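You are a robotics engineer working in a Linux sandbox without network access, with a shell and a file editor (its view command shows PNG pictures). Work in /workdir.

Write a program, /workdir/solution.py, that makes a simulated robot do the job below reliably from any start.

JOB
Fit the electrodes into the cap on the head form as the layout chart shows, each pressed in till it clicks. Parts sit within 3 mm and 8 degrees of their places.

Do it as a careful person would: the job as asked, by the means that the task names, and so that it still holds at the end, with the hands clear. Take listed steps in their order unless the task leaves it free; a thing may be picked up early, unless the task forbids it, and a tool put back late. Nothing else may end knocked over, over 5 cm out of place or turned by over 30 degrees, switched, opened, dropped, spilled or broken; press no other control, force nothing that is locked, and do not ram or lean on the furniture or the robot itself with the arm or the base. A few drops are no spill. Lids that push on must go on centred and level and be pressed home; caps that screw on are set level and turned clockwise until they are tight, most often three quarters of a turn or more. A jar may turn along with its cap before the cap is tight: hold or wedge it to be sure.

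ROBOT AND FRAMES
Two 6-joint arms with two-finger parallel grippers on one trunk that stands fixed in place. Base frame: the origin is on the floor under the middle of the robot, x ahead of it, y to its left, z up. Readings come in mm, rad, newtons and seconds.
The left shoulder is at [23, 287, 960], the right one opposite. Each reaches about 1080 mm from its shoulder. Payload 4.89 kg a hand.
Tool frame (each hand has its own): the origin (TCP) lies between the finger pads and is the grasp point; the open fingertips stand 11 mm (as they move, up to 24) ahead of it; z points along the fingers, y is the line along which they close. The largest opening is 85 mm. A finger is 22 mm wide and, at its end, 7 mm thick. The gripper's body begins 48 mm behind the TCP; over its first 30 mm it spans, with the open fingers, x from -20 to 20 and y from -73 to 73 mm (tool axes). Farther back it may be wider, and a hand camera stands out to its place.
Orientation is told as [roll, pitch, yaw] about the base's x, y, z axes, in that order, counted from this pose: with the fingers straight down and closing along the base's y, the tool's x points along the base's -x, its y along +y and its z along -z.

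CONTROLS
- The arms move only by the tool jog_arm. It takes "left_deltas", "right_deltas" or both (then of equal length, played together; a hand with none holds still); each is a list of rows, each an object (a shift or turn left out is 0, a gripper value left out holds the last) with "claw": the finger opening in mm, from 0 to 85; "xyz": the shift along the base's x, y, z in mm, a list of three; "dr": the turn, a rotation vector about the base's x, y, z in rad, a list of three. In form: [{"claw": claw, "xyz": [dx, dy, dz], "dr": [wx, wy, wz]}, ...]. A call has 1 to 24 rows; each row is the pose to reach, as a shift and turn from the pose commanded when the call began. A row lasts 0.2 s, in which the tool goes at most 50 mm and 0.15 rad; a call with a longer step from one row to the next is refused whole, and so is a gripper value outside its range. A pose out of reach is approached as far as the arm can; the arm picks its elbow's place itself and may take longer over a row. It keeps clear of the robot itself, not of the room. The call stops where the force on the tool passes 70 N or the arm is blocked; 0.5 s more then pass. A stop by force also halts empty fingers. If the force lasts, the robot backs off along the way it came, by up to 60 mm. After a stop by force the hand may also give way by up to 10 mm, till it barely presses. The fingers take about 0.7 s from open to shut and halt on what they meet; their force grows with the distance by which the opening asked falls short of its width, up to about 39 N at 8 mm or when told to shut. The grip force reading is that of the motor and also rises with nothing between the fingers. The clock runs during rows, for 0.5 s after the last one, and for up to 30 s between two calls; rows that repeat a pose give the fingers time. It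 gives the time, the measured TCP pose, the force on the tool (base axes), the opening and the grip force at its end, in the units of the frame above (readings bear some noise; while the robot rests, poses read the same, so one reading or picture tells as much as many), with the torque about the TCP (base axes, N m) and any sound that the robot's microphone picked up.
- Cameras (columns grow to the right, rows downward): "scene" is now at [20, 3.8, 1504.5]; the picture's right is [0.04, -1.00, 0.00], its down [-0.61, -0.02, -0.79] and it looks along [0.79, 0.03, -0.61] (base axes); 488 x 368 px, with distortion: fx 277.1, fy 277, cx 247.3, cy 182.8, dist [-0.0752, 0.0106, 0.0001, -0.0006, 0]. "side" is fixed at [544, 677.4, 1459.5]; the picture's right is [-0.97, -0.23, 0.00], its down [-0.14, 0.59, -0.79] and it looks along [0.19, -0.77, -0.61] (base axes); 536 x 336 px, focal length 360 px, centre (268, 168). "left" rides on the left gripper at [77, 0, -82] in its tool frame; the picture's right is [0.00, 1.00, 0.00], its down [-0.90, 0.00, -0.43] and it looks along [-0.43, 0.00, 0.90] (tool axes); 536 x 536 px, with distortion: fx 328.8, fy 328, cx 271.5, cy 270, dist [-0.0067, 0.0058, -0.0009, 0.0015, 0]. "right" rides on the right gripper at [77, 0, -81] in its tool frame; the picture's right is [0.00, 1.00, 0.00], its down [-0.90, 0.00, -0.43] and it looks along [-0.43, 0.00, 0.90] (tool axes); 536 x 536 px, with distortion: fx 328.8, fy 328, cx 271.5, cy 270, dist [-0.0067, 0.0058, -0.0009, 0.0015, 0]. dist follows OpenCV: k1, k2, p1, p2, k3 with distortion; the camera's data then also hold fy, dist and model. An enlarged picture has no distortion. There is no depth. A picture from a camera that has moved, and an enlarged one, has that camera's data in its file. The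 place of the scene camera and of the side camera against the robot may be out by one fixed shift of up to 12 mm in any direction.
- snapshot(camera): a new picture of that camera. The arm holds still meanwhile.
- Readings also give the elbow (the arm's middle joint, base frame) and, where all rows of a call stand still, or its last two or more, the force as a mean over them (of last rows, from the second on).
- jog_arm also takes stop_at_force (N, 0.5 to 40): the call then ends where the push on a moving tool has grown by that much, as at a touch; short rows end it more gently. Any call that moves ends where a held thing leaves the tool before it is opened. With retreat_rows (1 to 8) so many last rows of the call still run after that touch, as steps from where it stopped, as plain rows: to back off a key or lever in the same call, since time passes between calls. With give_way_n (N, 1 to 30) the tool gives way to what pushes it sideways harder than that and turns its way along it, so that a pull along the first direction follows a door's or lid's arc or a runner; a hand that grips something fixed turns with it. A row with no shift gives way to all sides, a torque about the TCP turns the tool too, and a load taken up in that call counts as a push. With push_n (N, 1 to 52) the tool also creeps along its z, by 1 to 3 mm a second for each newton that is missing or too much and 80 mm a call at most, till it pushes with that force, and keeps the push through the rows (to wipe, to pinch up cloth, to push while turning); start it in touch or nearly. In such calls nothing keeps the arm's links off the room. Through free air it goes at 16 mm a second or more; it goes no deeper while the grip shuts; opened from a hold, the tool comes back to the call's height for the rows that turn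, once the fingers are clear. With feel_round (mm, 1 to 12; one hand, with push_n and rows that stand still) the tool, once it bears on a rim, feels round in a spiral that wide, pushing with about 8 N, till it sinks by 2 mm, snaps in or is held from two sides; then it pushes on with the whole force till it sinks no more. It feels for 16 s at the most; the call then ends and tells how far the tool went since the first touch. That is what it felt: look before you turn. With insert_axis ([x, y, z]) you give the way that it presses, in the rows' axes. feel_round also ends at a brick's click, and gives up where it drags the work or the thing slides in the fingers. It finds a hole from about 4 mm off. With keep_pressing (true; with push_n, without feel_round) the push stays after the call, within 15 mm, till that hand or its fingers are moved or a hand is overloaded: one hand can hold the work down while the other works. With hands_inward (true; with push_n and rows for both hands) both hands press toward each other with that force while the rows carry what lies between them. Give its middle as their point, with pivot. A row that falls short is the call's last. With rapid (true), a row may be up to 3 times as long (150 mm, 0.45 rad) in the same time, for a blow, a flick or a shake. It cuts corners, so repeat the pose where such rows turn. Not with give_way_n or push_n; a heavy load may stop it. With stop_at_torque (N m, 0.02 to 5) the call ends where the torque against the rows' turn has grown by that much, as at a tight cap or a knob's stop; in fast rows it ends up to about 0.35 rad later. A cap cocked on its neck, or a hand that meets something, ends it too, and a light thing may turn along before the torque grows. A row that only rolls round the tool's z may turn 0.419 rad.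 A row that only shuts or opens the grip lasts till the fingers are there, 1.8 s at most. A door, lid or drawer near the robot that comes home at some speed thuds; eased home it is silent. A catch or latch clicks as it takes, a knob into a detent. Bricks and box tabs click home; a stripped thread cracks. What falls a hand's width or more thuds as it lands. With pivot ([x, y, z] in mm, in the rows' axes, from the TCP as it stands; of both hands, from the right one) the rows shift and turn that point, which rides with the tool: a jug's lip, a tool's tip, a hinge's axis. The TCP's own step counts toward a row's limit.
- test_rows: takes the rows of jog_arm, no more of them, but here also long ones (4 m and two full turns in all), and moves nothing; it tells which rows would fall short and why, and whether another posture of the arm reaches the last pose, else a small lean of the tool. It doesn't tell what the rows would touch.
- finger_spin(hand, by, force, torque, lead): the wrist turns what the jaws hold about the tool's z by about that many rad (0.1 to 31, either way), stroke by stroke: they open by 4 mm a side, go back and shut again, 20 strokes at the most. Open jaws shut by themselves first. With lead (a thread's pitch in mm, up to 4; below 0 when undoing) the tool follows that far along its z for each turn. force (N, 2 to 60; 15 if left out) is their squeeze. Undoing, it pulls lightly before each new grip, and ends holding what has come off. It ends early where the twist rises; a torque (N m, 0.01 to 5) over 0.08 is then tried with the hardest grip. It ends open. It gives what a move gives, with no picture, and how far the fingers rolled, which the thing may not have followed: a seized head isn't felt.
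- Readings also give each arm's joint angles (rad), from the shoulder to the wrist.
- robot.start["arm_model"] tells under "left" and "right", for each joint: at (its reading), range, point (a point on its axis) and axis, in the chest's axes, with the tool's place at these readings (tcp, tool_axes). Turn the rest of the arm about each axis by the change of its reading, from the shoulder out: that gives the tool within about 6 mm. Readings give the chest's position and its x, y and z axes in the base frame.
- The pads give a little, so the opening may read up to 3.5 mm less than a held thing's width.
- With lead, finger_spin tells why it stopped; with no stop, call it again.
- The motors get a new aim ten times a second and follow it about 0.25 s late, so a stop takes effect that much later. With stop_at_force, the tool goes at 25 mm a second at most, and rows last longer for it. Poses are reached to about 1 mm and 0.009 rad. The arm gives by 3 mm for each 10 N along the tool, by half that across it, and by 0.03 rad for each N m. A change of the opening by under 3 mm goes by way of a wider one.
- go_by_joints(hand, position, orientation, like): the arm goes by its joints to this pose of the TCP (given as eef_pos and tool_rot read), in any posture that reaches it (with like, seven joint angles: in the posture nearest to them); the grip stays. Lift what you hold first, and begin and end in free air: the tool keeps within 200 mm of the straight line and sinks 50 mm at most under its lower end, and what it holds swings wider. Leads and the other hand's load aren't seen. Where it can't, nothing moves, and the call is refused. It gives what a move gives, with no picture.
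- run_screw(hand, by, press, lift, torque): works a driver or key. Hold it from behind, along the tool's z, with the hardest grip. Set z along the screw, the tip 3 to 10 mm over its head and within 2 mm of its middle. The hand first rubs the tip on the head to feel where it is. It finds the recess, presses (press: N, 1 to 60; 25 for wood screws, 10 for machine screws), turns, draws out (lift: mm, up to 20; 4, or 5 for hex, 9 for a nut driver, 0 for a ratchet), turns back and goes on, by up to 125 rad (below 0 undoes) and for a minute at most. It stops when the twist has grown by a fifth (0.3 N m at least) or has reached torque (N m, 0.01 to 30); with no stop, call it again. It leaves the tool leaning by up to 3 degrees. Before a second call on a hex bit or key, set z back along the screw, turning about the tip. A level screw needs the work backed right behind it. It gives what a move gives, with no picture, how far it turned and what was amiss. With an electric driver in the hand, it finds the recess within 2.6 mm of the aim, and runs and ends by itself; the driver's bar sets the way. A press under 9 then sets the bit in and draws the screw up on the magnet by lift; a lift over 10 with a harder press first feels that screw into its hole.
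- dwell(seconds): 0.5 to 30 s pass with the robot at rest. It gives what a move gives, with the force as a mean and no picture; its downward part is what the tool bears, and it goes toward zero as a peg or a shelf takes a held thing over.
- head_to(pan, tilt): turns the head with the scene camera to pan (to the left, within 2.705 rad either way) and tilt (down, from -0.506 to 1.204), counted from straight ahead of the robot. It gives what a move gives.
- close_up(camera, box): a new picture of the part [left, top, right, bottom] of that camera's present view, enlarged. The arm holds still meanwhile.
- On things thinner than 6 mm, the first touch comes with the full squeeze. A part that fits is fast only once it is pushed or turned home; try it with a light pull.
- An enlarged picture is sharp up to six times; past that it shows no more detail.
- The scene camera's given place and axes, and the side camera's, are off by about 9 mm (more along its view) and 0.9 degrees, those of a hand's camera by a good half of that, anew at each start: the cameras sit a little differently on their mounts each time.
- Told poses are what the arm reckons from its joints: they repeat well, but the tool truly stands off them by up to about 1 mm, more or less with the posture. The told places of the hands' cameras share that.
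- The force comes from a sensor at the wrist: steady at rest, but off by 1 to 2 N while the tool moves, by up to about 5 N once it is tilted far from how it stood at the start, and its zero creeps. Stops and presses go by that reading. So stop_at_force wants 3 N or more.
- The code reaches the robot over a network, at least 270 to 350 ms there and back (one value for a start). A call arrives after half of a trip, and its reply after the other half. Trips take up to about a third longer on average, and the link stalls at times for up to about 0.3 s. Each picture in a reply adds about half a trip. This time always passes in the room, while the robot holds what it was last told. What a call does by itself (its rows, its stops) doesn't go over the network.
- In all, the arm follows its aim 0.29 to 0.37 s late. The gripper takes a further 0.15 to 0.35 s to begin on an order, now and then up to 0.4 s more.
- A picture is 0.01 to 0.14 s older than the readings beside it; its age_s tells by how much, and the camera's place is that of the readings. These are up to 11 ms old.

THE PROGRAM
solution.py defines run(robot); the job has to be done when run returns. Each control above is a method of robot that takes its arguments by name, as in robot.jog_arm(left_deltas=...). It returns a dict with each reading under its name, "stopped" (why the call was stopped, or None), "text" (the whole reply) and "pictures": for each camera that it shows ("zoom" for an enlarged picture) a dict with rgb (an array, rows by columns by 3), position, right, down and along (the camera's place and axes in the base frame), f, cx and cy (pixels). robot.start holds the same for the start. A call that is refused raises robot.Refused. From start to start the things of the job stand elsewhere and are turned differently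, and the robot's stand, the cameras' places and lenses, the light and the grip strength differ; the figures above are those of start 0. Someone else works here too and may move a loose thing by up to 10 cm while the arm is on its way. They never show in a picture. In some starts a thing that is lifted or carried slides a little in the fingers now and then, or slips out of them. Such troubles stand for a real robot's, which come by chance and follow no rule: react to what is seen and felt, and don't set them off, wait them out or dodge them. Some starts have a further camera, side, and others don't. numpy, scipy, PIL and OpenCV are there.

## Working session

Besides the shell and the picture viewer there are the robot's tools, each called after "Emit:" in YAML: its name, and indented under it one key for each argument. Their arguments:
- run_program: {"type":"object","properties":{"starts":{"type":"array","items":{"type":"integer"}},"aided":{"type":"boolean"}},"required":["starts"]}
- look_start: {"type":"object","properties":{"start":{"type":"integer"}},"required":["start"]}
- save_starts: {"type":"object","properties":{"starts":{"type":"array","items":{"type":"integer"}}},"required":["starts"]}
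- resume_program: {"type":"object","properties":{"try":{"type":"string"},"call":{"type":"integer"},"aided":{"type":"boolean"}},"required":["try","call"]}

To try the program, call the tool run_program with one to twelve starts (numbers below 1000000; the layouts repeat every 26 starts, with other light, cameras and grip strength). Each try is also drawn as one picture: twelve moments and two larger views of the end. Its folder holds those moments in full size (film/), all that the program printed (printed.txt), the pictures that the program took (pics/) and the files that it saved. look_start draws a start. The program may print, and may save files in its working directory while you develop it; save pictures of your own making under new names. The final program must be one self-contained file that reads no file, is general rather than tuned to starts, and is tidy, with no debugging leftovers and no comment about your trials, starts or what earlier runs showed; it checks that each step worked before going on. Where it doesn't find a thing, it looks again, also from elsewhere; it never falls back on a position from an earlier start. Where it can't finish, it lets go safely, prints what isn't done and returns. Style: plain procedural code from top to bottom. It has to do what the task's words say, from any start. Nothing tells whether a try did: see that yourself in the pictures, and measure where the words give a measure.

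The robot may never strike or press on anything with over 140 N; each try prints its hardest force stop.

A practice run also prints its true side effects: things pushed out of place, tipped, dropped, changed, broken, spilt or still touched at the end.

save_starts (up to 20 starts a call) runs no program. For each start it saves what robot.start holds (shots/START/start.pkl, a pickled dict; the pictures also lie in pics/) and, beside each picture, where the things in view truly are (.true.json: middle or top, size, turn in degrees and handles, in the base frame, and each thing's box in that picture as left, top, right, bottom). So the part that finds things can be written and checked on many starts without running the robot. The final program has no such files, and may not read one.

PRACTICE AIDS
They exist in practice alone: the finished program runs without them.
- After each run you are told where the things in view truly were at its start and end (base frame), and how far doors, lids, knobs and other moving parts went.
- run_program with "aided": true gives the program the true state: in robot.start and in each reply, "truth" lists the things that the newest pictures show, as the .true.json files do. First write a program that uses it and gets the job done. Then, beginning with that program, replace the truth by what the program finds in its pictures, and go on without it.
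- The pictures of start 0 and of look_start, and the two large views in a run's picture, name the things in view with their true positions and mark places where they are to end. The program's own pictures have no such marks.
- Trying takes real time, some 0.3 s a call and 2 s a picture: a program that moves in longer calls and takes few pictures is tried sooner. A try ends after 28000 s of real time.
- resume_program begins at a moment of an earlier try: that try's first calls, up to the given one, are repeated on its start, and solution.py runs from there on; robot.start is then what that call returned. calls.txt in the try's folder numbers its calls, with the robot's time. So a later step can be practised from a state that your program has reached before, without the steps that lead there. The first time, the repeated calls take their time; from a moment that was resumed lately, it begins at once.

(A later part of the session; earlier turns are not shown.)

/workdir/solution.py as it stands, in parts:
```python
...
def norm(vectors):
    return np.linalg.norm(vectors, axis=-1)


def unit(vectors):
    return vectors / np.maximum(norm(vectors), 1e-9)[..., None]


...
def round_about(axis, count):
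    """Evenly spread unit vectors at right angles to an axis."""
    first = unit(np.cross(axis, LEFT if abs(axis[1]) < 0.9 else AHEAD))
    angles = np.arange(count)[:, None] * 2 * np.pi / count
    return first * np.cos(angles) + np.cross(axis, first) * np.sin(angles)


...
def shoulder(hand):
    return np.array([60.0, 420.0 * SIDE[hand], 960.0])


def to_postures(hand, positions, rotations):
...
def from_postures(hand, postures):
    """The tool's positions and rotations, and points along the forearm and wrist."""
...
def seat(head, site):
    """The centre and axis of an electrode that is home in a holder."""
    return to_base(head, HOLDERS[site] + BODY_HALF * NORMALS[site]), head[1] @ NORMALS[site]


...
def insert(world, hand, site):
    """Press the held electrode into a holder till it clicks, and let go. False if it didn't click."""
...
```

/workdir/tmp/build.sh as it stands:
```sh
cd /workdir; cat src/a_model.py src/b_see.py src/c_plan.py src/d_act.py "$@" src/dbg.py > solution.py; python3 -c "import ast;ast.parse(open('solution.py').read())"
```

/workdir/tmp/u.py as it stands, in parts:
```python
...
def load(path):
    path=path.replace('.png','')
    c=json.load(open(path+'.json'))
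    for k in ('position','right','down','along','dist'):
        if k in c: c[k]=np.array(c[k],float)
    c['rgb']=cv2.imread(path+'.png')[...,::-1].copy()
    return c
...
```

Emit:
resume_program:
  try: "010_start39"
  call: 45

```text
start 39: the program ran to its end; ended at 560 s after 289 calls; force stops 0; side effects: none; picture: runs/012_start39/film.png
truly, at the start (base frame, mm): cap electrode middle [714.0, 51.0, 734.0], turned -144.0 degrees; cap electrode middle [470.0, -157.0, 734.0], turned 42.0 degrees; cap electrode middle [583.0, 313.0, 734.0], turned -168.0 degrees; cap electrode middle [505.0, -123.0, 728.0], turned -126.0 degrees; cap electrode middle [570.0, -109.0, 734.0], turned -158.0 degrees; cap electrode middle [429.0, 90.0, 734.0], turned 155.0 degrees; cap electrode middle [512.0, 216.0, 734.0], turned 167.0 degrees; cap electrode middle [725.0, 247.0, 728.0], turned 134.0 degrees; cap electrode middle [751.0, 274.0, 734.0], turned -171.0 degrees; cap electrode middle [540.0, 186.0, 734.0], turned -138.0 degrees; cap electrode middle [490.0, 128.0, 734.0], turned -166.0 degrees
truly, at the end (base frame, mm): cap electrode middle [714.0, 51.0, 734.0], turned -144.0 degrees; cap electrode middle [470.0, -157.0, 734.0], turned 42.0 degrees; cap electrode middle [583.0, 313.0, 734.0], turned -168.0 degrees; cap electrode middle [505.0, -123.0, 728.0], turned -126.0 degrees; cap electrode middle [570.0, -109.0, 734.0], turned -158.0 degrees; cap electrode middle [429.0, 90.0, 734.0], turned 155.0 degrees; cap electrode middle [512.0, 216.0, 734.0], turned 167.0 degrees; cap electrode middle [725.0, 247.0, 728.0], turned 134.0 degrees; cap electrode middle [751.0, 274.0, 734.0], turned -171.0 degrees; cap electrode middle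 [540.0, 186.0, 734.0], turned -138.0 degrees; cap electrode middle [490.0, 128.0, 734.0], turned -166.0 degrees; electrode box catch middle [286.0, -251.0, 656.0], turned to 0.0 degrees (shut 0.0, open 90.0)
truly, parts that move: electrode box catch turns from 0 (shut) to 90 (open) degrees: 0 at the start, 0 to 0 on the way, 0 at the end; electrode box lid turns from 0 (shut) to 105 (open) degrees: -0 at the start, -0 to -0 on the way, -0 at the end
0 0 1.45 0 height 65.2 64.0 ['forearm leant on something, up to 11 N'] None [-0.5, 5.2, 0.5]
0 -30 1.45 0 height 60.2 59.5 ['forearm leant on something, up to 9 N'] None [-0.9, 5.0, 0.3]
30 7 1.45 0 height 64.3 64.0 ['forearm leant on something, up to 6 N'] None [-0.4, 5.2, 0.4]
-50 7 1.45 0 height 55.9 55.0 ['forearm leant on something, up to 8 N'] None [-0.5, 5.0, 0.3]
-110 7 1.45 0 height 27.8 28.0 ['forearm leant on something, up to 6 N'] None [0.0, 5.5, 0.7]
-165 7 1.45 0 height 14.6 14.5 ['forearm leant on something, up to 6 N'] None [-0.5, 5.2, 0.8]
0 45 1.45 0 height 61.1 59.5 ['forearm leant on something, up to 6 N'] None [-0.4, 4.8, 0.3]
0 80 1.45 0 height 52.7 52.0 ['forearm leant on something, up to 5 N'] None [-0.1, 5.4, 0.4]
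0 110 1.45 0 height 57.3 56.5 ['forearm leant on something, up to 7 N'] None [-0.3, 5.0, 0.2]
0 134 1.45 0 height 57.5 56.5 ['forearm leant on something, up to 6 N'] None [0.1, 5.4, 0.1]
0 160 1.45 0 height 57.3 56.5 ['forearm leant on something, up to 7 N'] None [0.5, 5.2, 0.2]
0 134 0 -1.25 height 38.9 38.5 ['forearm leant on something, up to 14 N'] None [0.3, 3.0, 1.1]
50 134 0 -1.25 height 39.7 40.0 ['wrist leant on something, up to 6 N'] None [-0.3, 3.0, 0.9]
100 134 0 -1.25 height 44.0 44.5 ['wrist leant on something, up to 7 N'] None [-0.2, 3.0, 1.0]
100 100 0 -1.25 height 33.9 34.0 ['wrist leant on something, up to 15 N'] None [0.1, 3.1, 1.1]
125 134 0 -1.25 height 39.6 41.5 ['wrist leant on something, up to 16 N'] None [0.1, 3.9, 1.2]
```

```bash
cd /workdir && sh tmp/build.sh && cat > tmp/t19.py <<'E'
import sys; sys.path.insert(0,'tmp'); sys.path.insert(0,'.')
from u import *
import solution as S
np.set_printoptions(precision=0,suppress=True,linewidth=200)
head,out=pickle.load(open('runs/012_start39/probe.pkl','rb'))
pts=np.vstack([c-9*n+9.8*S.round_about(n,24) for c,n in (S.seat(head,s) for s in range(17))])
def seg(a,u,lo,hi):
    t=np.clip((pts-a)@u,lo,hi); d=S.norm(pts-a-t[:,None]*u); k=d.argmin(); return f'{d[k]:5.1f}@{t[k]:4.0f}'
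h='left'
for along,inw,pose,text in out:
    P=S.to_postures(h,*pose); links=S.from_postures(h,P)[2][0]; hd=P[0,0]; o=np.array([np.cos(hd),np.sin(hd),0]); i=np.cross(o,S.UP)
    first=S.shoulder(h)+P[0,1]*o+P[0,2]*S.UP; u=S.unit(links[1]-links[0]); second=first+134*i; v=np.cos(P[0,3])*o+np.sin(P[0,3])*S.UP; third=second+100*v
    print(f'{along:5}{inw:5}',' fore',seg(first+7*i,u,0,392),' fore-10',seg(first+7*i,u,-10,392),' w1',seg(first,i,-10,134),' w2',seg(second,v,0,100),' w2-15',seg(second,v,-15,100),' w3',seg(third,pose[1][:,2],0,60),'slope %.0f'%np.degrees(np.arcsin(u[2])))
E
python3 tmp/t19.py
```

```text
    0    0  fore  65.3@   0  fore-10  59.4@ -10  w1  65.2@  10  w2 113.6@   0  w2-15 102.7@ -15  w3 195.9@  33 slope 35
    0  -30  fore  64.3@   0  fore-10  59.0@ -10  w1  61.1@ -10  w2 131.2@   0  w2-15 121.3@ -15  w3 207.6@  37 slope 36
   30    7  fore  67.0@   0  fore-10  59.5@ -10  w1  67.0@   4  w2 109.9@   0  w2-15  99.0@ -15  w3 188.3@  60 slope 39
  -50    7  fore  61.7@   0  fore-10  59.2@ -10  w1  61.7@   4  w2 105.5@   0  w2-15  94.2@ -15  w3 190.1@   0 slope 30
 -110    7  fore  57.6@  43  fore-10  57.6@  43  w1  60.7@   8  w2 112.9@   0  w2-15 104.4@ -15  w3 183.8@   0 slope 24
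 -165    7  fore  44.2@ 127  fore-10  44.2@ 127  w1  94.3@  17  w2 145.5@   0  w2-15 141.1@ -15  w3 202.0@   0 slope 12
    0   45  fore  65.4@   0  fore-10  59.6@ -10  w1  61.1@  35  w2  84.8@   0  w2-15  72.7@ -15  w3 173.9@  34 slope 36
    0   80  fore  69.6@   0  fore-10  64.3@ -10  w1  52.7@  71  w2  61.6@   0  w2-15  47.9@ -15  w3 156.8@  38 slope 37
    0  110  fore  91.1@   0  fore-10  85.7@ -10  w1  57.3@ 121  w2  58.7@   0  w2-15  44.4@ -15  w3 156.7@  35 slope 37
    0  134  fore 103.3@   0  fore-10  99.2@ -10  w1  57.6@ 125  w2  58.2@   0  w2-15  43.2@ -15  w3 155.9@  17 slope 38
    0  160  fore 120.2@   0  fore-10 116.4@ -10  w1  59.8@ 134  w2  59.8@   0  w2-15  45.7@ -15  w3 157.2@  13 slope 38
    0  134  fore  88.5@   0  fore-10  84.6@ -10  w1  38.9@ 124  w2  39.0@  10  w2-15  38.8@  -9  w3  58.0@  52 slope 40
   50  134  fore  94.8@   0  fore-10  87.6@ -10  w1  46.5@ 131  w2  40.1@  41  w2-15  40.1@  41  w3  39.4@  36 slope 45
  100  134  fore 119.3@   0  fore-10 112.2@ -10  w1  70.6@ 119  w2  44.6@  91  w2-15  44.6@  91  w3  37.2@  46 slope 49
  100  100  fore  90.6@   0  fore-10  83.8@ -10  w1  61.8@  89  w2  39.3@  95  w2-15  39.3@  95  w3  38.9@   9 slope 50
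  125  134  fore 127.0@   0  fore-10 120.5@ -10  w1  82.4@ 117  w2  45.7@  96  w2-15  45.7@  96  w3  38.0@  42 slope 52
```

```bash
cd /workdir && wc -l src/*.py && cat src/a_model.py
```

```text
  384 src/a_model.py
  620 src/b_see.py
  142 src/c_plan.py
  333 src/d_act.py
   32 src/dbg.py
 1511 total
"""Fit the coloured electrodes into the cap on the head form, as the layout chart shows.

The head form and the chart are found with the scene camera. Each hand's camera is then
calibrated on the cap's holders, the chart is read and the table is searched. One by one the
electrodes are inspected, gripped, measured in the fingers and pressed in till they click.
One that lies, or that no hand can take straight to its holder, is first stood on a free spot.

Lengths are in mm, angles in rad and forces in N. A pose is (position, rotation matrix) in the
base frame. All that is known about the room is kept in one dict, `world`.
"""
import cv2
import numpy as np
from scipy.ndimage import distance_transform_edt, map_coordinates
from scipy.optimize import least_squares, minimize
from scipy.sparse.csgraph import dijkstra
from scipy.spatial.transform import Rotation

# ---------------------------------------------------------------- dimensions

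AHEAD, LEFT, UP = np.eye(3)
SIDE = {"left": 1, "right": -1}
FINGERS_DOWN = np.diag([-1.0, 1.0, -1.0])
UPPER_ARM, FOREARM, WRIST_ASIDE, WRIST_LINK, TOOL_LENGTH = 425.0, 392.0, 134.0, 100.0, 242.0
MAX_STRETCH, LINK_RADIUS = 810.0, 40.0
POSTURE_SCALE = np.array([800.0, 1.0, 1.0, 300.0, 300.0, 150.0])
PAD_HALF_WIDTH, PAD_TIP, OPEN, WIDE_OPEN = 11.0, 23.8, 29.0, 40.0
GIVE_ALONG, GIVE_ACROSS = 0.3, 0.15
CAMERA_PLACE = np.array([77.0, 0.0, -81.55])
CAMERA_AXES = Rotation.from_euler("YZ", [-0.4448, np.pi / 2]).as_matrix()

# An electrode is told by the middle of its coloured body and its axis, from the pin to the top.
BODY_RADIUS, BODY_HALF, PIN_RADIUS, PIN_LENGTH = 8.5, 9.0, 4.5, 9.0
BODY_PROFILE = ((9.0, 7.4), (7.8, 8.5), (-8.2, 8.5), (-9.0, 7.7))
DIRECTIONS = np.array([(np.cos(angle), np.sin(angle)) for angle in np.arange(32) * np.pi / 16])

# The head's frame: origin on the middle holder, x away from the face. Sites are (row, column).
NOMINAL_TABLE, HEAD_HEIGHT, RACK_HEIGHT = 720.0, 231.9, 15.0
CAP = (np.array([0.0, 0.0, -77.7]), np.array([93.5, 74.5, 66.0]))
FACE = (np.array([-6.0, 0.0, -120.0]), np.array([94.0, 76.0, 100.0]))
FOOT_PLATE = np.array([82.0, 77.0])
RIM_RADIUS, BORE_RADIUS, CHAMFER, HOLDER_LENGTH = 9.82, 5.15, 1.2, 12.0
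QUARTER = {(0, 0): (0.0, 0.0, 0.0, 0.0, 0.0, 1.0),
           (1, 0): (38.5, 0.0, -5.3, 0.274, 0.0, 0.962),
           (2, 0): (72.2, 0.0, -20.9, 0.566, 0.0, 0.824),
           (0, 1): (0.0, 35.6, -7.0, 0.0, 0.386, 0.922),
           (1, 1): (37.4, 34.9, -12.2, 0.273, 0.387, 0.881),
           (0, 2): (0.0, 65.3, -26.8, 0.0, 0.728, 0.686),
           (1, 2): (34.2, 63.9, -31.8, 0.259, 0.724, 0.640)}
SITES = [(-2, 0)] + [(row, col) for row in (-1, 0, 1) for col in (2, 1, 0, -1, -2)] + [(2, 0)]
NAMES = "Fz FC4 FC2 FCz FC1 FC3 C4 C2 Cz C1 C3 CP4 CP2 CPz CP1 CP3 Pz".split()
HOLDERS, NORMALS = np.hsplit(np.array(
    [np.multiply(QUARTER[abs(row), abs(col)], [np.sign(row), np.sign(col), 1] * 2)
     for row, col in SITES]), 2)

# The chart's frame: origin on its middle disc, x up the leaning board, z out of its face.
CHART_LEAN, CHART_HEIGHT = 0.51, 140.5
CHART_PITCH = np.array([49.8, 47.2])
CHART_LOW, CHART_HIGH = np.array([-159.0, -277.0]), np.array([141.0, 143.0])
DISCS = np.c_[SITES * CHART_PITCH, np.zeros(len(SITES))]

# Hue from, hue to, least and most saturation, in a picture balanced on the table's wood.
WOOD_TINT = np.array([1.26, 1.0, 0.70])
COLOURS = {"red": (-15, 11, 0.48, 1), "orange": (11, 26, 0.62, 1), "yellow": (33, 60, 0.59, 1),
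           "green": (70, 165, 0.28, 1), "blue": (200, 245, 0.40, 1)}
WOOD = (22, 38, 0.27, 0.59)

# The table is mapped in square cells, from a corner at the robot's right.
MAP_CORNER, MAP_CELL, MAP_SHAPE = np.array([200.0, -900.0]), 2.0, (500, 900)


# ---------------------------------------------------------------- geometry

def norm(vectors):
    return np.linalg.norm(vectors, axis=-1)


def unit(vectors):
    return vectors / np.maximum(norm(vectors), 1e-9)[..., None]


def turn(rotation_vectors):
    return Rotation.from_rotvec(rotation_vectors).as_matrix()


def turn_between(start, end):
    """The shortest turn that takes one direction to another."""
    normal = np.cross(start, end)
    return turn(unit(normal) * np.arctan2(norm(normal), (start * end).sum(-1))[..., None])


def to_base(pose, points):
    return pose[0] + points @ pose[1].T


def to_local(pose, points):
    return (points - pose[0]) @ pose[1]


def round_about(axis, count):
    """Evenly spread unit vectors at right angles to an axis."""
    first = unit(np.cross(axis, LEFT if abs(axis[1]) < 0.9 else AHEAD))
    angles = np.arange(count)[:, None] * 2 * np.pi / count
    return first * np.cos(angles) + np.cross(axis, first) * np.sin(angles)


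def rest_height(axis):
    """How high an electrode's centre is above its lowest point."""
    level = norm(axis[:2])
    return max(BODY_HALF * abs(axis[2]) + BODY_RADIUS * level, (BODY_HALF + PIN_LENGTH) * axis[2] + PIN_RADIUS * level)


def ellipsoid_distance(points, ellipsoid):
    scaled = (points - ellipsoid[0]) / ellipsoid[1]
    return norm(scaled) * (norm(scaled) - 1) / np.maximum(norm(scaled / ellipsoid[1]), 1e-9)


def box_distance(points, low, high):
    outside = np.maximum(np.subtract(low, points), np.subtract(points, high))
    return norm(np.maximum(outside, 0)) + np.minimum(outside.max(-1), 0)


# ---------------------------------------------------------------- the arm's reach and clearance
# A posture is the arm's heading, its wrist's place out and up from the shoulder, and the
# tool's pitch, lean and spin. Straight lines between postures stay within reach.

def other_hand(hand):
    return "left" if hand == "right" else "right"


def shoulder(hand):
    return np.array([60.0, 420.0 * SIDE[hand], 960.0])


def to_postures(hand, positions, rotations):
    rotations = np.reshape(rotations, (-1, 3, 3))
    wrist = positions - TOOL_LENGTH * rotations[:, :, 2] - shoulder(hand)
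    radius = np.maximum(norm(wrist[:, :2]), WRIST_ASIDE + 1)
    heading = np.arctan2(wrist[:, 1], wrist[:, 0]) + np.arcsin(SIDE[hand] * WRIST_ASIDE / radius)
    local = turn(-heading[:, None] * UP) @ rotations @ FINGERS_DOWN
    pitch = -np.arctan2(local[:, 0, 2], local[:, 2, 2])
    lean = -np.arcsin(np.clip(local[:, 1, 2], -1, 1))
    spin = np.arctan2(local[:, 1, 0], local[:, 1, 1])
    out = np.sqrt(radius ** 2 - WRIST_ASIDE ** 2) - WRIST_LINK * np.cos(pitch)
    return np.c_[heading, out, wrist[:, 2] - WRIST_LINK * np.sin(pitch), pitch, lean, spin]


def from_postures(hand, postures):
    """The tool's positions and rotations, and points along the forearm and wrist."""
    heading, out, up, pitch, lean, spin = postures.T[:, :, None]
    outward = np.cos(heading) * AHEAD + np.sin(heading) * LEFT
    inward = SIDE[hand] * np.cross(outward, UP)
    first = shoulder(hand) + out * outward + up * UP
    second = first + WRIST_ASIDE * inward
    third = second + WRIST_LINK * (np.cos(pitch) * outward + np.sin(pitch) * UP)
    stretch = np.hypot(out, up)
    cosine = (FOREARM ** 2 + stretch ** 2 - UPPER_ARM ** 2) / (2 * FOREARM * stretch)
    slope = np.arctan2(up, out) - np.arccos(np.clip(cosine, -1, 1))
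    to_elbow = -np.cos(slope) * outward - np.sin(slope) * UP
    rotations = (turn(heading * UP) @ turn(-pitch * LEFT) @ turn(lean * AHEAD)
                 @ turn(spin * UP) @ FINGERS_DOWN)
    links = [first + to_elbow * length for length in range(45, 330, 55)]
    links += [first + inward * length for length in (-18, 30, 80)]
    links += [second + (third - second) * part for part in (-0.15, 0.25, 0.65)]
    links += [third + rotations[:, :, 2] * length for length in (-18, 15)]
    return third + TOOL_LENGTH * rotations[:, :, 2], rotations, np.stack(links, 1)


def strain(postures):
    """A cost for coming near the arm's limits; infinite beyond them."""
    heading, out, up, pitch, lean, spin = postures.T
    stretch = np.hypot(out, up)
    allowed = ((stretch < MAX_STRETCH) & (out > 200) & (abs(heading) < 1.5) & (pitch > -0.95)
               & (pitch < 1.25) & (abs(lean) < 1.2) & (abs(spin) < 2.85))
    cost = np.maximum(stretch - 770, 0) / 40 + 0.3 * (pitch ** 2 + lean ** 2) + 0.04 * spin ** 2
    return np.where(allowed, cost, np.inf)


def tool_spheres(opening):
    """Spheres (x, y, z, radius) in the tool's frame round the gripper and its camera."""
    tip = PAD_TIP - 13 * (opening / 85) ** 2.3
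    finger = [(x, 3.5, z, 4.5) for x in (-7.5, 0, 7.5) for z in (-3.5, -10, -18)]
    finger += [(-3, 8, -14, 7), (3, 8, -14, 7), (0, 9, -25, 11), (0, 12, -36, 14),
               (-9, 8, -46, 13), (9, 8, -46, 13), (0, 22, -52, 16)]
    spheres = [(x, side * (opening / 2 + y), tip + z, radius)
               for side in (-1, 1) for x, y, z, radius in finger]
    spheres += [(0, y, z, 25) for y in (-50, 50) for z in (-65, -92)]
    spheres += [(0, 0, -85, 44), (0, 0, -120, 48), (0, 0, -160, 50), (0, 0, -200, 54),
                (-30, 0, -112, 28), (82, 0, -93, 36), (52, 0, -115, 32)]
    return np.array(spheres, float)


def body_spheres(hand, postures, opening, held=None, spare=10):
    positions, rotations, links = from_postures(hand, postures)
    spheres = tool_spheres(opening)
    if held is not None:
        spheres = np.vstack([spheres, np.r_[held["centre"] - 5 * held["axis"], 15]])
    centres = positions[:, None] + spheres[:, :3] @ rotations.transpose(0, 2, 1)
    return np.concatenate([centres, links], 1), np.r_[spheres[:, 3], [LINK_RADIUS + spare] * links.shape[1]]


def map_cells(points):
    cells = np.rint((points[..., :2] - MAP_CORNER) / MAP_CELL).astype(int)
    return tuple(np.clip(cells[..., i], 0, MAP_SHAPE[i] - 1) for i in (0, 1))


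def head_distance(world, points):
    """The distance from the head form with its nose and foot plate, without the holders."""
    local = to_local(world["head"], points)
    return np.min([ellipsoid_distance(local, CAP), ellipsoid_distance(local, FACE),
                   norm(local - [-96, 0, -135]) - 22,
                   box_distance(local, [*-FOOT_PLATE, -240], [*FOOT_PLATE, -224])], 0)


def chart_distance(world, points):
    """The distance from the chart, the boards in line with it and the wall behind."""
    if world["chart"] is None:
        return np.full(points.shape[:-1], np.inf)
    local = to_local(world["chart"], points)
    board = box_distance(local, [-400, CHART_LOW[1], -400], [CHART_HIGH[0], CHART_HIGH[1] + 500, 0])
    return np.minimum(board, 170 - (points - world["chart"][0]) @ world["head"][1][:, 0])


def holder_balls(world, ignore_site=None):
    """Spheres (centre, radius) round the holders and the electrodes fitted in them."""
    return [(to_base(world["head"], HOLDERS[site] + lift * NORMALS[site]), 11.5)
            for site in range(len(SITES)) if site != ignore_site
            for lift in ([-7, 9] if site in world["fitted"] else [-7])]


def parked(world, hand):
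    """The posture in which an arm waits: up and to its own side, clear of the head form."""
    bearing = 0 if world["head"] is None else np.arctan2(world["head"][0][1], world["head"][0][0])
    heading = SIDE[hand] * np.clip(0.45 + 1.6 * SIDE[hand] * bearing, 0.45, 1.0)
    return np.array([heading, 250, 480, 0, 0, -heading])


def clearance(world, hand, postures, opening, held=None, ignore_site=None, ignore_place=None):
    """For each posture: the arm's least distance from any thing, and from the table top."""
    spare = 3 if world["tight"] else 10
    centres, radii = body_spheres(hand, postures, opening, held, spare)
    height = centres[..., 2] - world["table"]
    distance = np.hypot(world["room"][map_cells(centres)], np.maximum(height - RACK_HEIGHT, 0))
    idle = body_spheres(other_hand(hand), parked(world, other_hand(hand))[None], OPEN)
    balls = [(centre, radius + 70) for centre, radius in zip(idle[0][0], idle[1]) if radius > 30]
    balls += [(one["centre"], 13) for one in world["loose"]
              if ignore_place is None or norm(one["centre"] - ignore_place) > 15]
    if world["head"] is not None:
        distance = np.min([distance, head_distance(world, centres),
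                           chart_distance(world, centres) - 0.6 * spare], 0)
        balls += holder_balls(world, ignore_site)
    for centre, radius in balls:
        distance = np.minimum(distance, norm(centres - centre) - radius)
    return (distance - radii).min(1), (height - radii).min(1)


def sample_line(start, end):
    """Postures along a straight line, no part of the arm moving much over 12 mm a step."""
    return np.linspace(start, end, int(norm((end - start) * POSTURE_SCALE) / 12) + 2)


def strew_corners(hand, ends, count):
    """Postures that a path may pass through: behind, above and all round its ends and middle."""
    positions, rotations, _ = from_postures(hand, ends)
    corners = [to_postures(hand, positions - back * rotations[:, :, 2], rotations) for back in (30, 80)]
    anchors = np.vstack([ends, ends.mean(0)])
    corners += [anchors + [0, -draw, lift, 0, 0, 0] for lift in (50, 120, 220) for draw in (0, 70, 160)]
    random = np.random.default_rng(count)
    steps = random.normal(size=(count, 6)) + [0, -0.5, 1, 0, 0, 0]
    corners.append(anchors[np.arange(count) % 3] + steps * random.uniform(10, 110, (count, 1)) / POSTURE_SCALE)
    corners = np.vstack(corners)
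    return corners[np.isfinite(strain(corners))]


def plan_path(world, hand, goal):
    """A short, clear path to a posture, and the clearance along it; None if there is none."""
    ends = np.array([to_postures(hand, *world["pose"][hand])[0], goal])

    def gaps(postures):
        return np.minimum(*clearance(world, hand, postures, world["opening"][hand], world["held"][hand]))

    def clear(postures):
        needed = at_ends - 2 + norm((postures[:, None] - ends) * POSTURE_SCALE) / 16
        return gaps(postures) > np.minimum(needed.min(1), 20)

    at_ends = gaps(ends)
    for count in (0, 120, 400):
        corners = strew_corners(hand, ends, count)
        corners = np.vstack([ends, corners[clear(corners)]])
        lengths = norm((corners[:, None] - corners) * POSTURE_SCALE)
        lengths = 40 + lengths + count * (lengths / 100) ** 2
        for _ in range(200):
            toward_goal = dijkstra(lengths, indices=1, return_predecessors=True)[1]
            if toward_goal[0] < 0:
                break
            path, here = [], 0
            while here != 1:
                onward = toward_goal[here]
                path.append(sample_line(corners[here], corners[onward]))
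                if not clear(path[-1]).all():
                    lengths[here, onward] = lengths[onward, here] = np.inf
                    break
                here = onward
            else:
                return np.vstack(path), gaps(np.vstack(path))
    return None


# ---------------------------------------------------------------- moving

def read_pose(reading, hand):
    turned = Rotation.from_euler("xyz", reading[f"{hand}_tool_rot"]).as_matrix()
    return np.array(reading[f"{hand}_eef_pos"], float), turned @ FINGERS_DOWN


def follow(world, hand, poses, opening=None, **options):
    """Take the tool through poses, a row each. False if it was stopped or fell short."""
    for first in range(0, len(poses), 20):
        chunk = poses[first:first + 20]
        position, rotation = world["pose"][hand]
        rows = [{"xyz": (place - position).tolist(),
                 "dr": Rotation.from_matrix(turned @ rotation.T).as_rotvec().tolist()}
                for place, turned in chunk]
        if opening is not None:
            rows[0]["claw"] = world["opening"][hand] = float(opening)
        reading = world["robot"].jog_arm(**{f"{hand}_deltas": rows}, **options)
        world["reading"] = reading
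        heard = str(reading.get("heard"))
        world["clicks"] += heard.count("snap") - heard.count("pop")
        if reading["stopped"] or "out of reach" in reading["text"]:
            world["pose"][hand] = read_pose(reading, hand)
            return False
        world["pose"][hand] = chunk[-1]
    return True


def move_straight(world, hand, position, rotation, step=25.0, rest=1, **options):
    start, turned = world["pose"][hand]
    swing = Rotation.from_matrix(rotation @ turned.T).as_rotvec()
    count = int(max(norm(position - start) / step, norm(swing) / 0.1)) + 1
    poses = [(start + (position - start) * part, turn(swing * part) @ turned)
             for part in np.arange(1, count + 1) / count]
    return follow(world, hand, poses + poses[-1:] * rest, **options)


def shift(world, hand, offset, **options):
    position, rotation = world["pose"][hand]
    return move_straight(world, hand, position + offset, rotation, **options)


def set_fingers(world, hand, opening):
    follow(world, hand, [world["pose"][hand]] * 3, opening)
    world["opening"][hand] = max(opening, world["reading"][f"{hand}_grip_width"])


def travel(world, hand, goal):
    """Go to a posture, slowly where room is scant. False if there is no way or it was stopped."""
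    planned = plan_path(world, hand, goal)
    if planned is None:
        return False
    path, gaps = planned
    positions, rotations, _ = from_postures(hand, path)
    swings = Rotation.from_matrix(rotations[1:] @ rotations[:-1].transpose(0, 2, 1)).magnitude()
    rows = np.maximum(norm(np.diff(positions, axis=0)) / 38, swings / 0.125) / np.clip(gaps[1:] / 30, 0.25, 1)
    rows = np.r_[0, np.cumsum(rows)]
    times = np.linspace(0, rows[-1], int(rows[-1]) + 2)[1:]
    postures = np.array([np.interp(times, rows, column) for column in path.T]).T
    poses = list(zip(*from_postures(hand, postures)[:2]))
    return follow(world, hand, poses + poses[-1:])


def park(world, hand):
    goal = parked(world, hand)
    if norm(world["pose"][hand][0] - from_postures(hand, goal[None])[0][0]) < 10:
        return True
    return travel(world, hand, goal)


def take_turn(world, hand):
    """Go by this hand's own measure of the room, and get the other hand out of its way."""
    world["active"] = hand
    if hand in world["head_for"]:
        world["head"] = world["head_for"][hand]
        world["table"] = world["head"][0][2] - HEAD_HEIGHT
    return park(world, other_hand(hand))
```

```bash
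cd /workdir && cat src/c_plan.py
```

```text
# ---------------------------------------------------------------- planning
# A grip is an electrode's centre and axis in the tool's frame, with the fingers' opening before it.

def grip_at(tilt, centre, cost, opening=OPEN):
    return {"centre": np.array(centre, float), "axis": np.array([np.sin(tilt), 0, -np.cos(tilt)]),
            "cost": cost, "opening": opening}


def top_grip(degrees, cover, opening=OPEN):
    """A grip from the top, with the electrode tilted between the pads and covered by so much."""
    tilt = np.radians(degrees)
    axis = np.array([np.sin(tilt), 0, -np.cos(tilt)])
    through = np.array([-6 * np.clip(2 * tilt, -1, 1), 0, PAD_TIP - 5])
    pad_reach = PAD_HALF_WIDTH * abs(np.sin(tilt)) + PAD_TIP * np.cos(tilt)
    centre = through - axis * (pad_reach - cover + BODY_HALF + through @ axis)
    return grip_at(tilt, centre, 1.5 * abs(tilt) + 0.2 * (14 - cover), opening)


FITTING_GRIPS = [top_grip(tilt, cover) for tilt in (0, 15, -15, 30, -30, 45, -45, 55, 63) for cover in (14, 10)]
ROUGH_GRIPS = [top_grip(tilt, cover, WIDE_OPEN) for tilt in (0, 15, -15, 28, -28, 40, -40, 50, -48, 58, 65)
               for cover in (15, 13)]
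LOW_GRIPS = [top_grip(tilt, cover) for tilt in (65, 67, 69) for cover in (14, 10)]
RAISING_GRIPS = [grip_at(np.pi / 3, (4.0, 0, 20.8), 2.0), grip_at(np.pi / 3, (5.0, 0, 22.5), 3.0)]
TOPPLING_GRIP = grip_at(-2 * np.pi / 3, (-3.0, 0, 24.3), 2.0)
SHUT_FINGERS = grip_at(0.0, (0, 0, PAD_TIP + BODY_HALF), 0.0)


def seat(head, site):
    """The centre and axis of an electrode that is home in a holder."""
    return to_base(head, HOLDERS[site] + BODY_HALF * NORMALS[site]), head[1] @ NORMALS[site]


def way_in(position, rotation, normal=None):
    """Three positions of the tool that lead down to the table, or along a holder's normal."""
    if normal is None:
        above = position + np.interp(-rotation[..., 2:, 2], (0.55, 0.7), (5, 18)) * UP
        return np.stack([above - 45 * rotation[..., 2], above, position], -2)
    return np.stack([position + lift * normal for lift in (32, 15, 0)], -2)


def way_costs(world, hand, ways, rotations, opening, site=None, place=None):
    """The cost of each way in; infinite where the arm can't reach or would touch something."""
    postures = to_postures(hand, ways.reshape(-1, 3), np.repeat(rotations, 3, 0))
    costs = strain(postures).reshape(-1, 3).max(1)
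    usable = np.isfinite(costs)
    if usable.any():
        things, table = (gaps.reshape(-1, 3).min(1) for gaps in clearance(
            world, hand, postures[np.repeat(usable, 3)], opening, None, site, place))
        costs[usable] += np.where((things > 0.5) & (table > 0), 3 * np.exp(-np.maximum(things, 0) / 4), np.inf)
    return costs


def approaches(world, hand, grips, centre, axis, site=None):
    """For each grip, the cost and the tool's rotation of the best way in to an electrode's pose."""
    sideways = round_about(axis, 180 if world["tight"] else 36)
    frames = np.stack([np.cross(sideways, axis), sideways, np.broadcast_to(axis, sideways.shape)], 2)
    rotations = np.array([frames @ np.array([np.cross(LEFT, grip["axis"]), LEFT, grip["axis"]]) for grip in grips])
    positions = np.array([centre - turned @ grip["centre"] for turned, grip in zip(rotations, grips)])
    ways = way_in(positions, rotations, None if site is None else axis)
    costs = way_costs(world, hand, ways, rotations.reshape(-1, 3, 3), grips[0]["opening"], site, centre)
    costs = costs.reshape(len(grips), -1)
    return costs.min(1), rotations[np.arange(len(grips)), costs.argmin(1)]


def open_sites(world, colour=None):
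    """The holders still to be filled. The far ones come first, so that no hand reaches over a full one."""
    sites = [site for site, wanted in world["layout"].items()
             if wanted and site not in world["fitted"] and colour in (None, wanted)]
    return sorted(sites, key=lambda site: -seat(world["head"], site)[0][0])


def holder_costs(world, colour):
    """For each hand and open holder of a colour, the cost of going there with each fitting grip."""
    return {(hand, site): 5 * rank + approaches(world, hand, FITTING_GRIPS, *seat(head, site), site)[0]
            for hand, head in world["head_for"].items() for rank, site in enumerate(open_sites(world, colour))}


def cheapest(plans):
    return min((plan for plan in plans if np.isfinite(plan["cost"])), key=lambda plan: plan["cost"], default=None)


def plan_fitting(world, centre, axis, to_holders):
    """The best way to take a standing electrode straight to a holder, or None."""
    picks = {hand: approaches(world, hand, FITTING_GRIPS, centre, axis) for hand in world["head_for"]}
    return cheapest({"cost": pick + fit + grip["cost"] + 0.4 * (hand != world["active"]), "hand": hand,
                     "grip": grip, "rotation": rotation, "site": site}
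                    for (hand, site), fits in to_holders.items()
                    for grip, pick, rotation, fit in zip(FITTING_GRIPS, *picks[hand], fits))


def free_spots(world, near):
    """Places on the table with room for an electrode and the hand, the best first."""
    spots = table_points(world, 500, 45)
    headroom = np.minimum(head_distance(world, spots + 130 * UP), chart_distance(world, spots))
    room = np.min([world["room"][map_cells(spots)], headroom - 35]
                  + [norm(spots[:, :2] - one["centre"][:2]) - 15 for one in world["loose"]], 0)
    costs = (norm(spots - near) + 2 * norm(spots[:, :2] - [600, 0])
             - 6 * np.minimum(room, 80) - 4 * np.minimum(headroom, 180))
    return spots[room > 35][np.argsort(costs[room > 35])][:25]


def plan_transfer(world, centre, axis, grips, new_axes, height, to_holders=None):
    """A way to set an electrode down on a free spot, from where it can go on to a holder; or None."""
    picks = [{"cost": cost + grip["cost"], "hand": hand, "grip": grip, "rotation": rotation}
             for hand in world["head_for"]
             for grip, cost, rotation in zip(grips, *approaches(world, hand, grips, centre, axis))
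             if np.isfinite(cost)]
    for spot in free_spots(world, centre) + height * UP if picks else []:
        plan = cheapest({**pick, "rest": (spot, new_axis), "cost": pick["cost"]
                         + approaches(world, pick["hand"], [pick["grip"]], spot, new_axis)[0][0]}
                        for pick in picks for new_axis in new_axes)
        if plan and (to_holders is None or plan_fitting(world, spot, UP, to_holders)):
            return plan
    return None


def plan_move(world, one, to_holders, last_resort):
    """What to do with an electrode: fit it, stand it up, lay it down or just get it into the open."""
    centre, axis = one["centre"], one["axis"]
    plan = plan_fitting(world, centre, axis, to_holders) if axis[2] > 0.5 else None
    if plan is None and axis[2] > -0.5:
        grips = FITTING_GRIPS + RAISING_GRIPS + (LOW_GRIPS if world["tight"] else [])
        plan = plan_transfer(world, centre, axis, grips, [UP], rest_height(UP), to_holders)
    if plan is None and axis[2] <= -0.5:
        plan = plan_transfer(world, centre, axis, [TOPPLING_GRIP], round_about(UP, 8), BODY_RADIUS)
    if plan is None and axis[2] < 0.96 and last_resort:
        plan = plan_transfer(world, centre, UP, ROUGH_GRIPS, [UP], rest_height(axis))
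    return plan


def choose_next(world, electrodes):
    """Of the electrodes with the colour that is needed next, the one that is the easiest to fit."""
    colours = [one["colour"] for one in electrodes]
    colour = next(world["layout"][site] for site in open_sites(world) if world["layout"][site] in colours)
    to_holders = holder_costs(world, colour)
    alike = [one for one in electrodes if one["colour"] == colour]
    plans = [plan_fitting(world, one["centre"], UP, to_holders) for one in alike]
    index = np.argmin([plan["cost"] if plan else norm(one["centre"]) for one, plan in zip(alike, plans)])
    hand = plans[index]["hand"] if plans[index] else hands_for(world, alike[index]["centre"])[0]
    return alike[index], hand, to_holders
```

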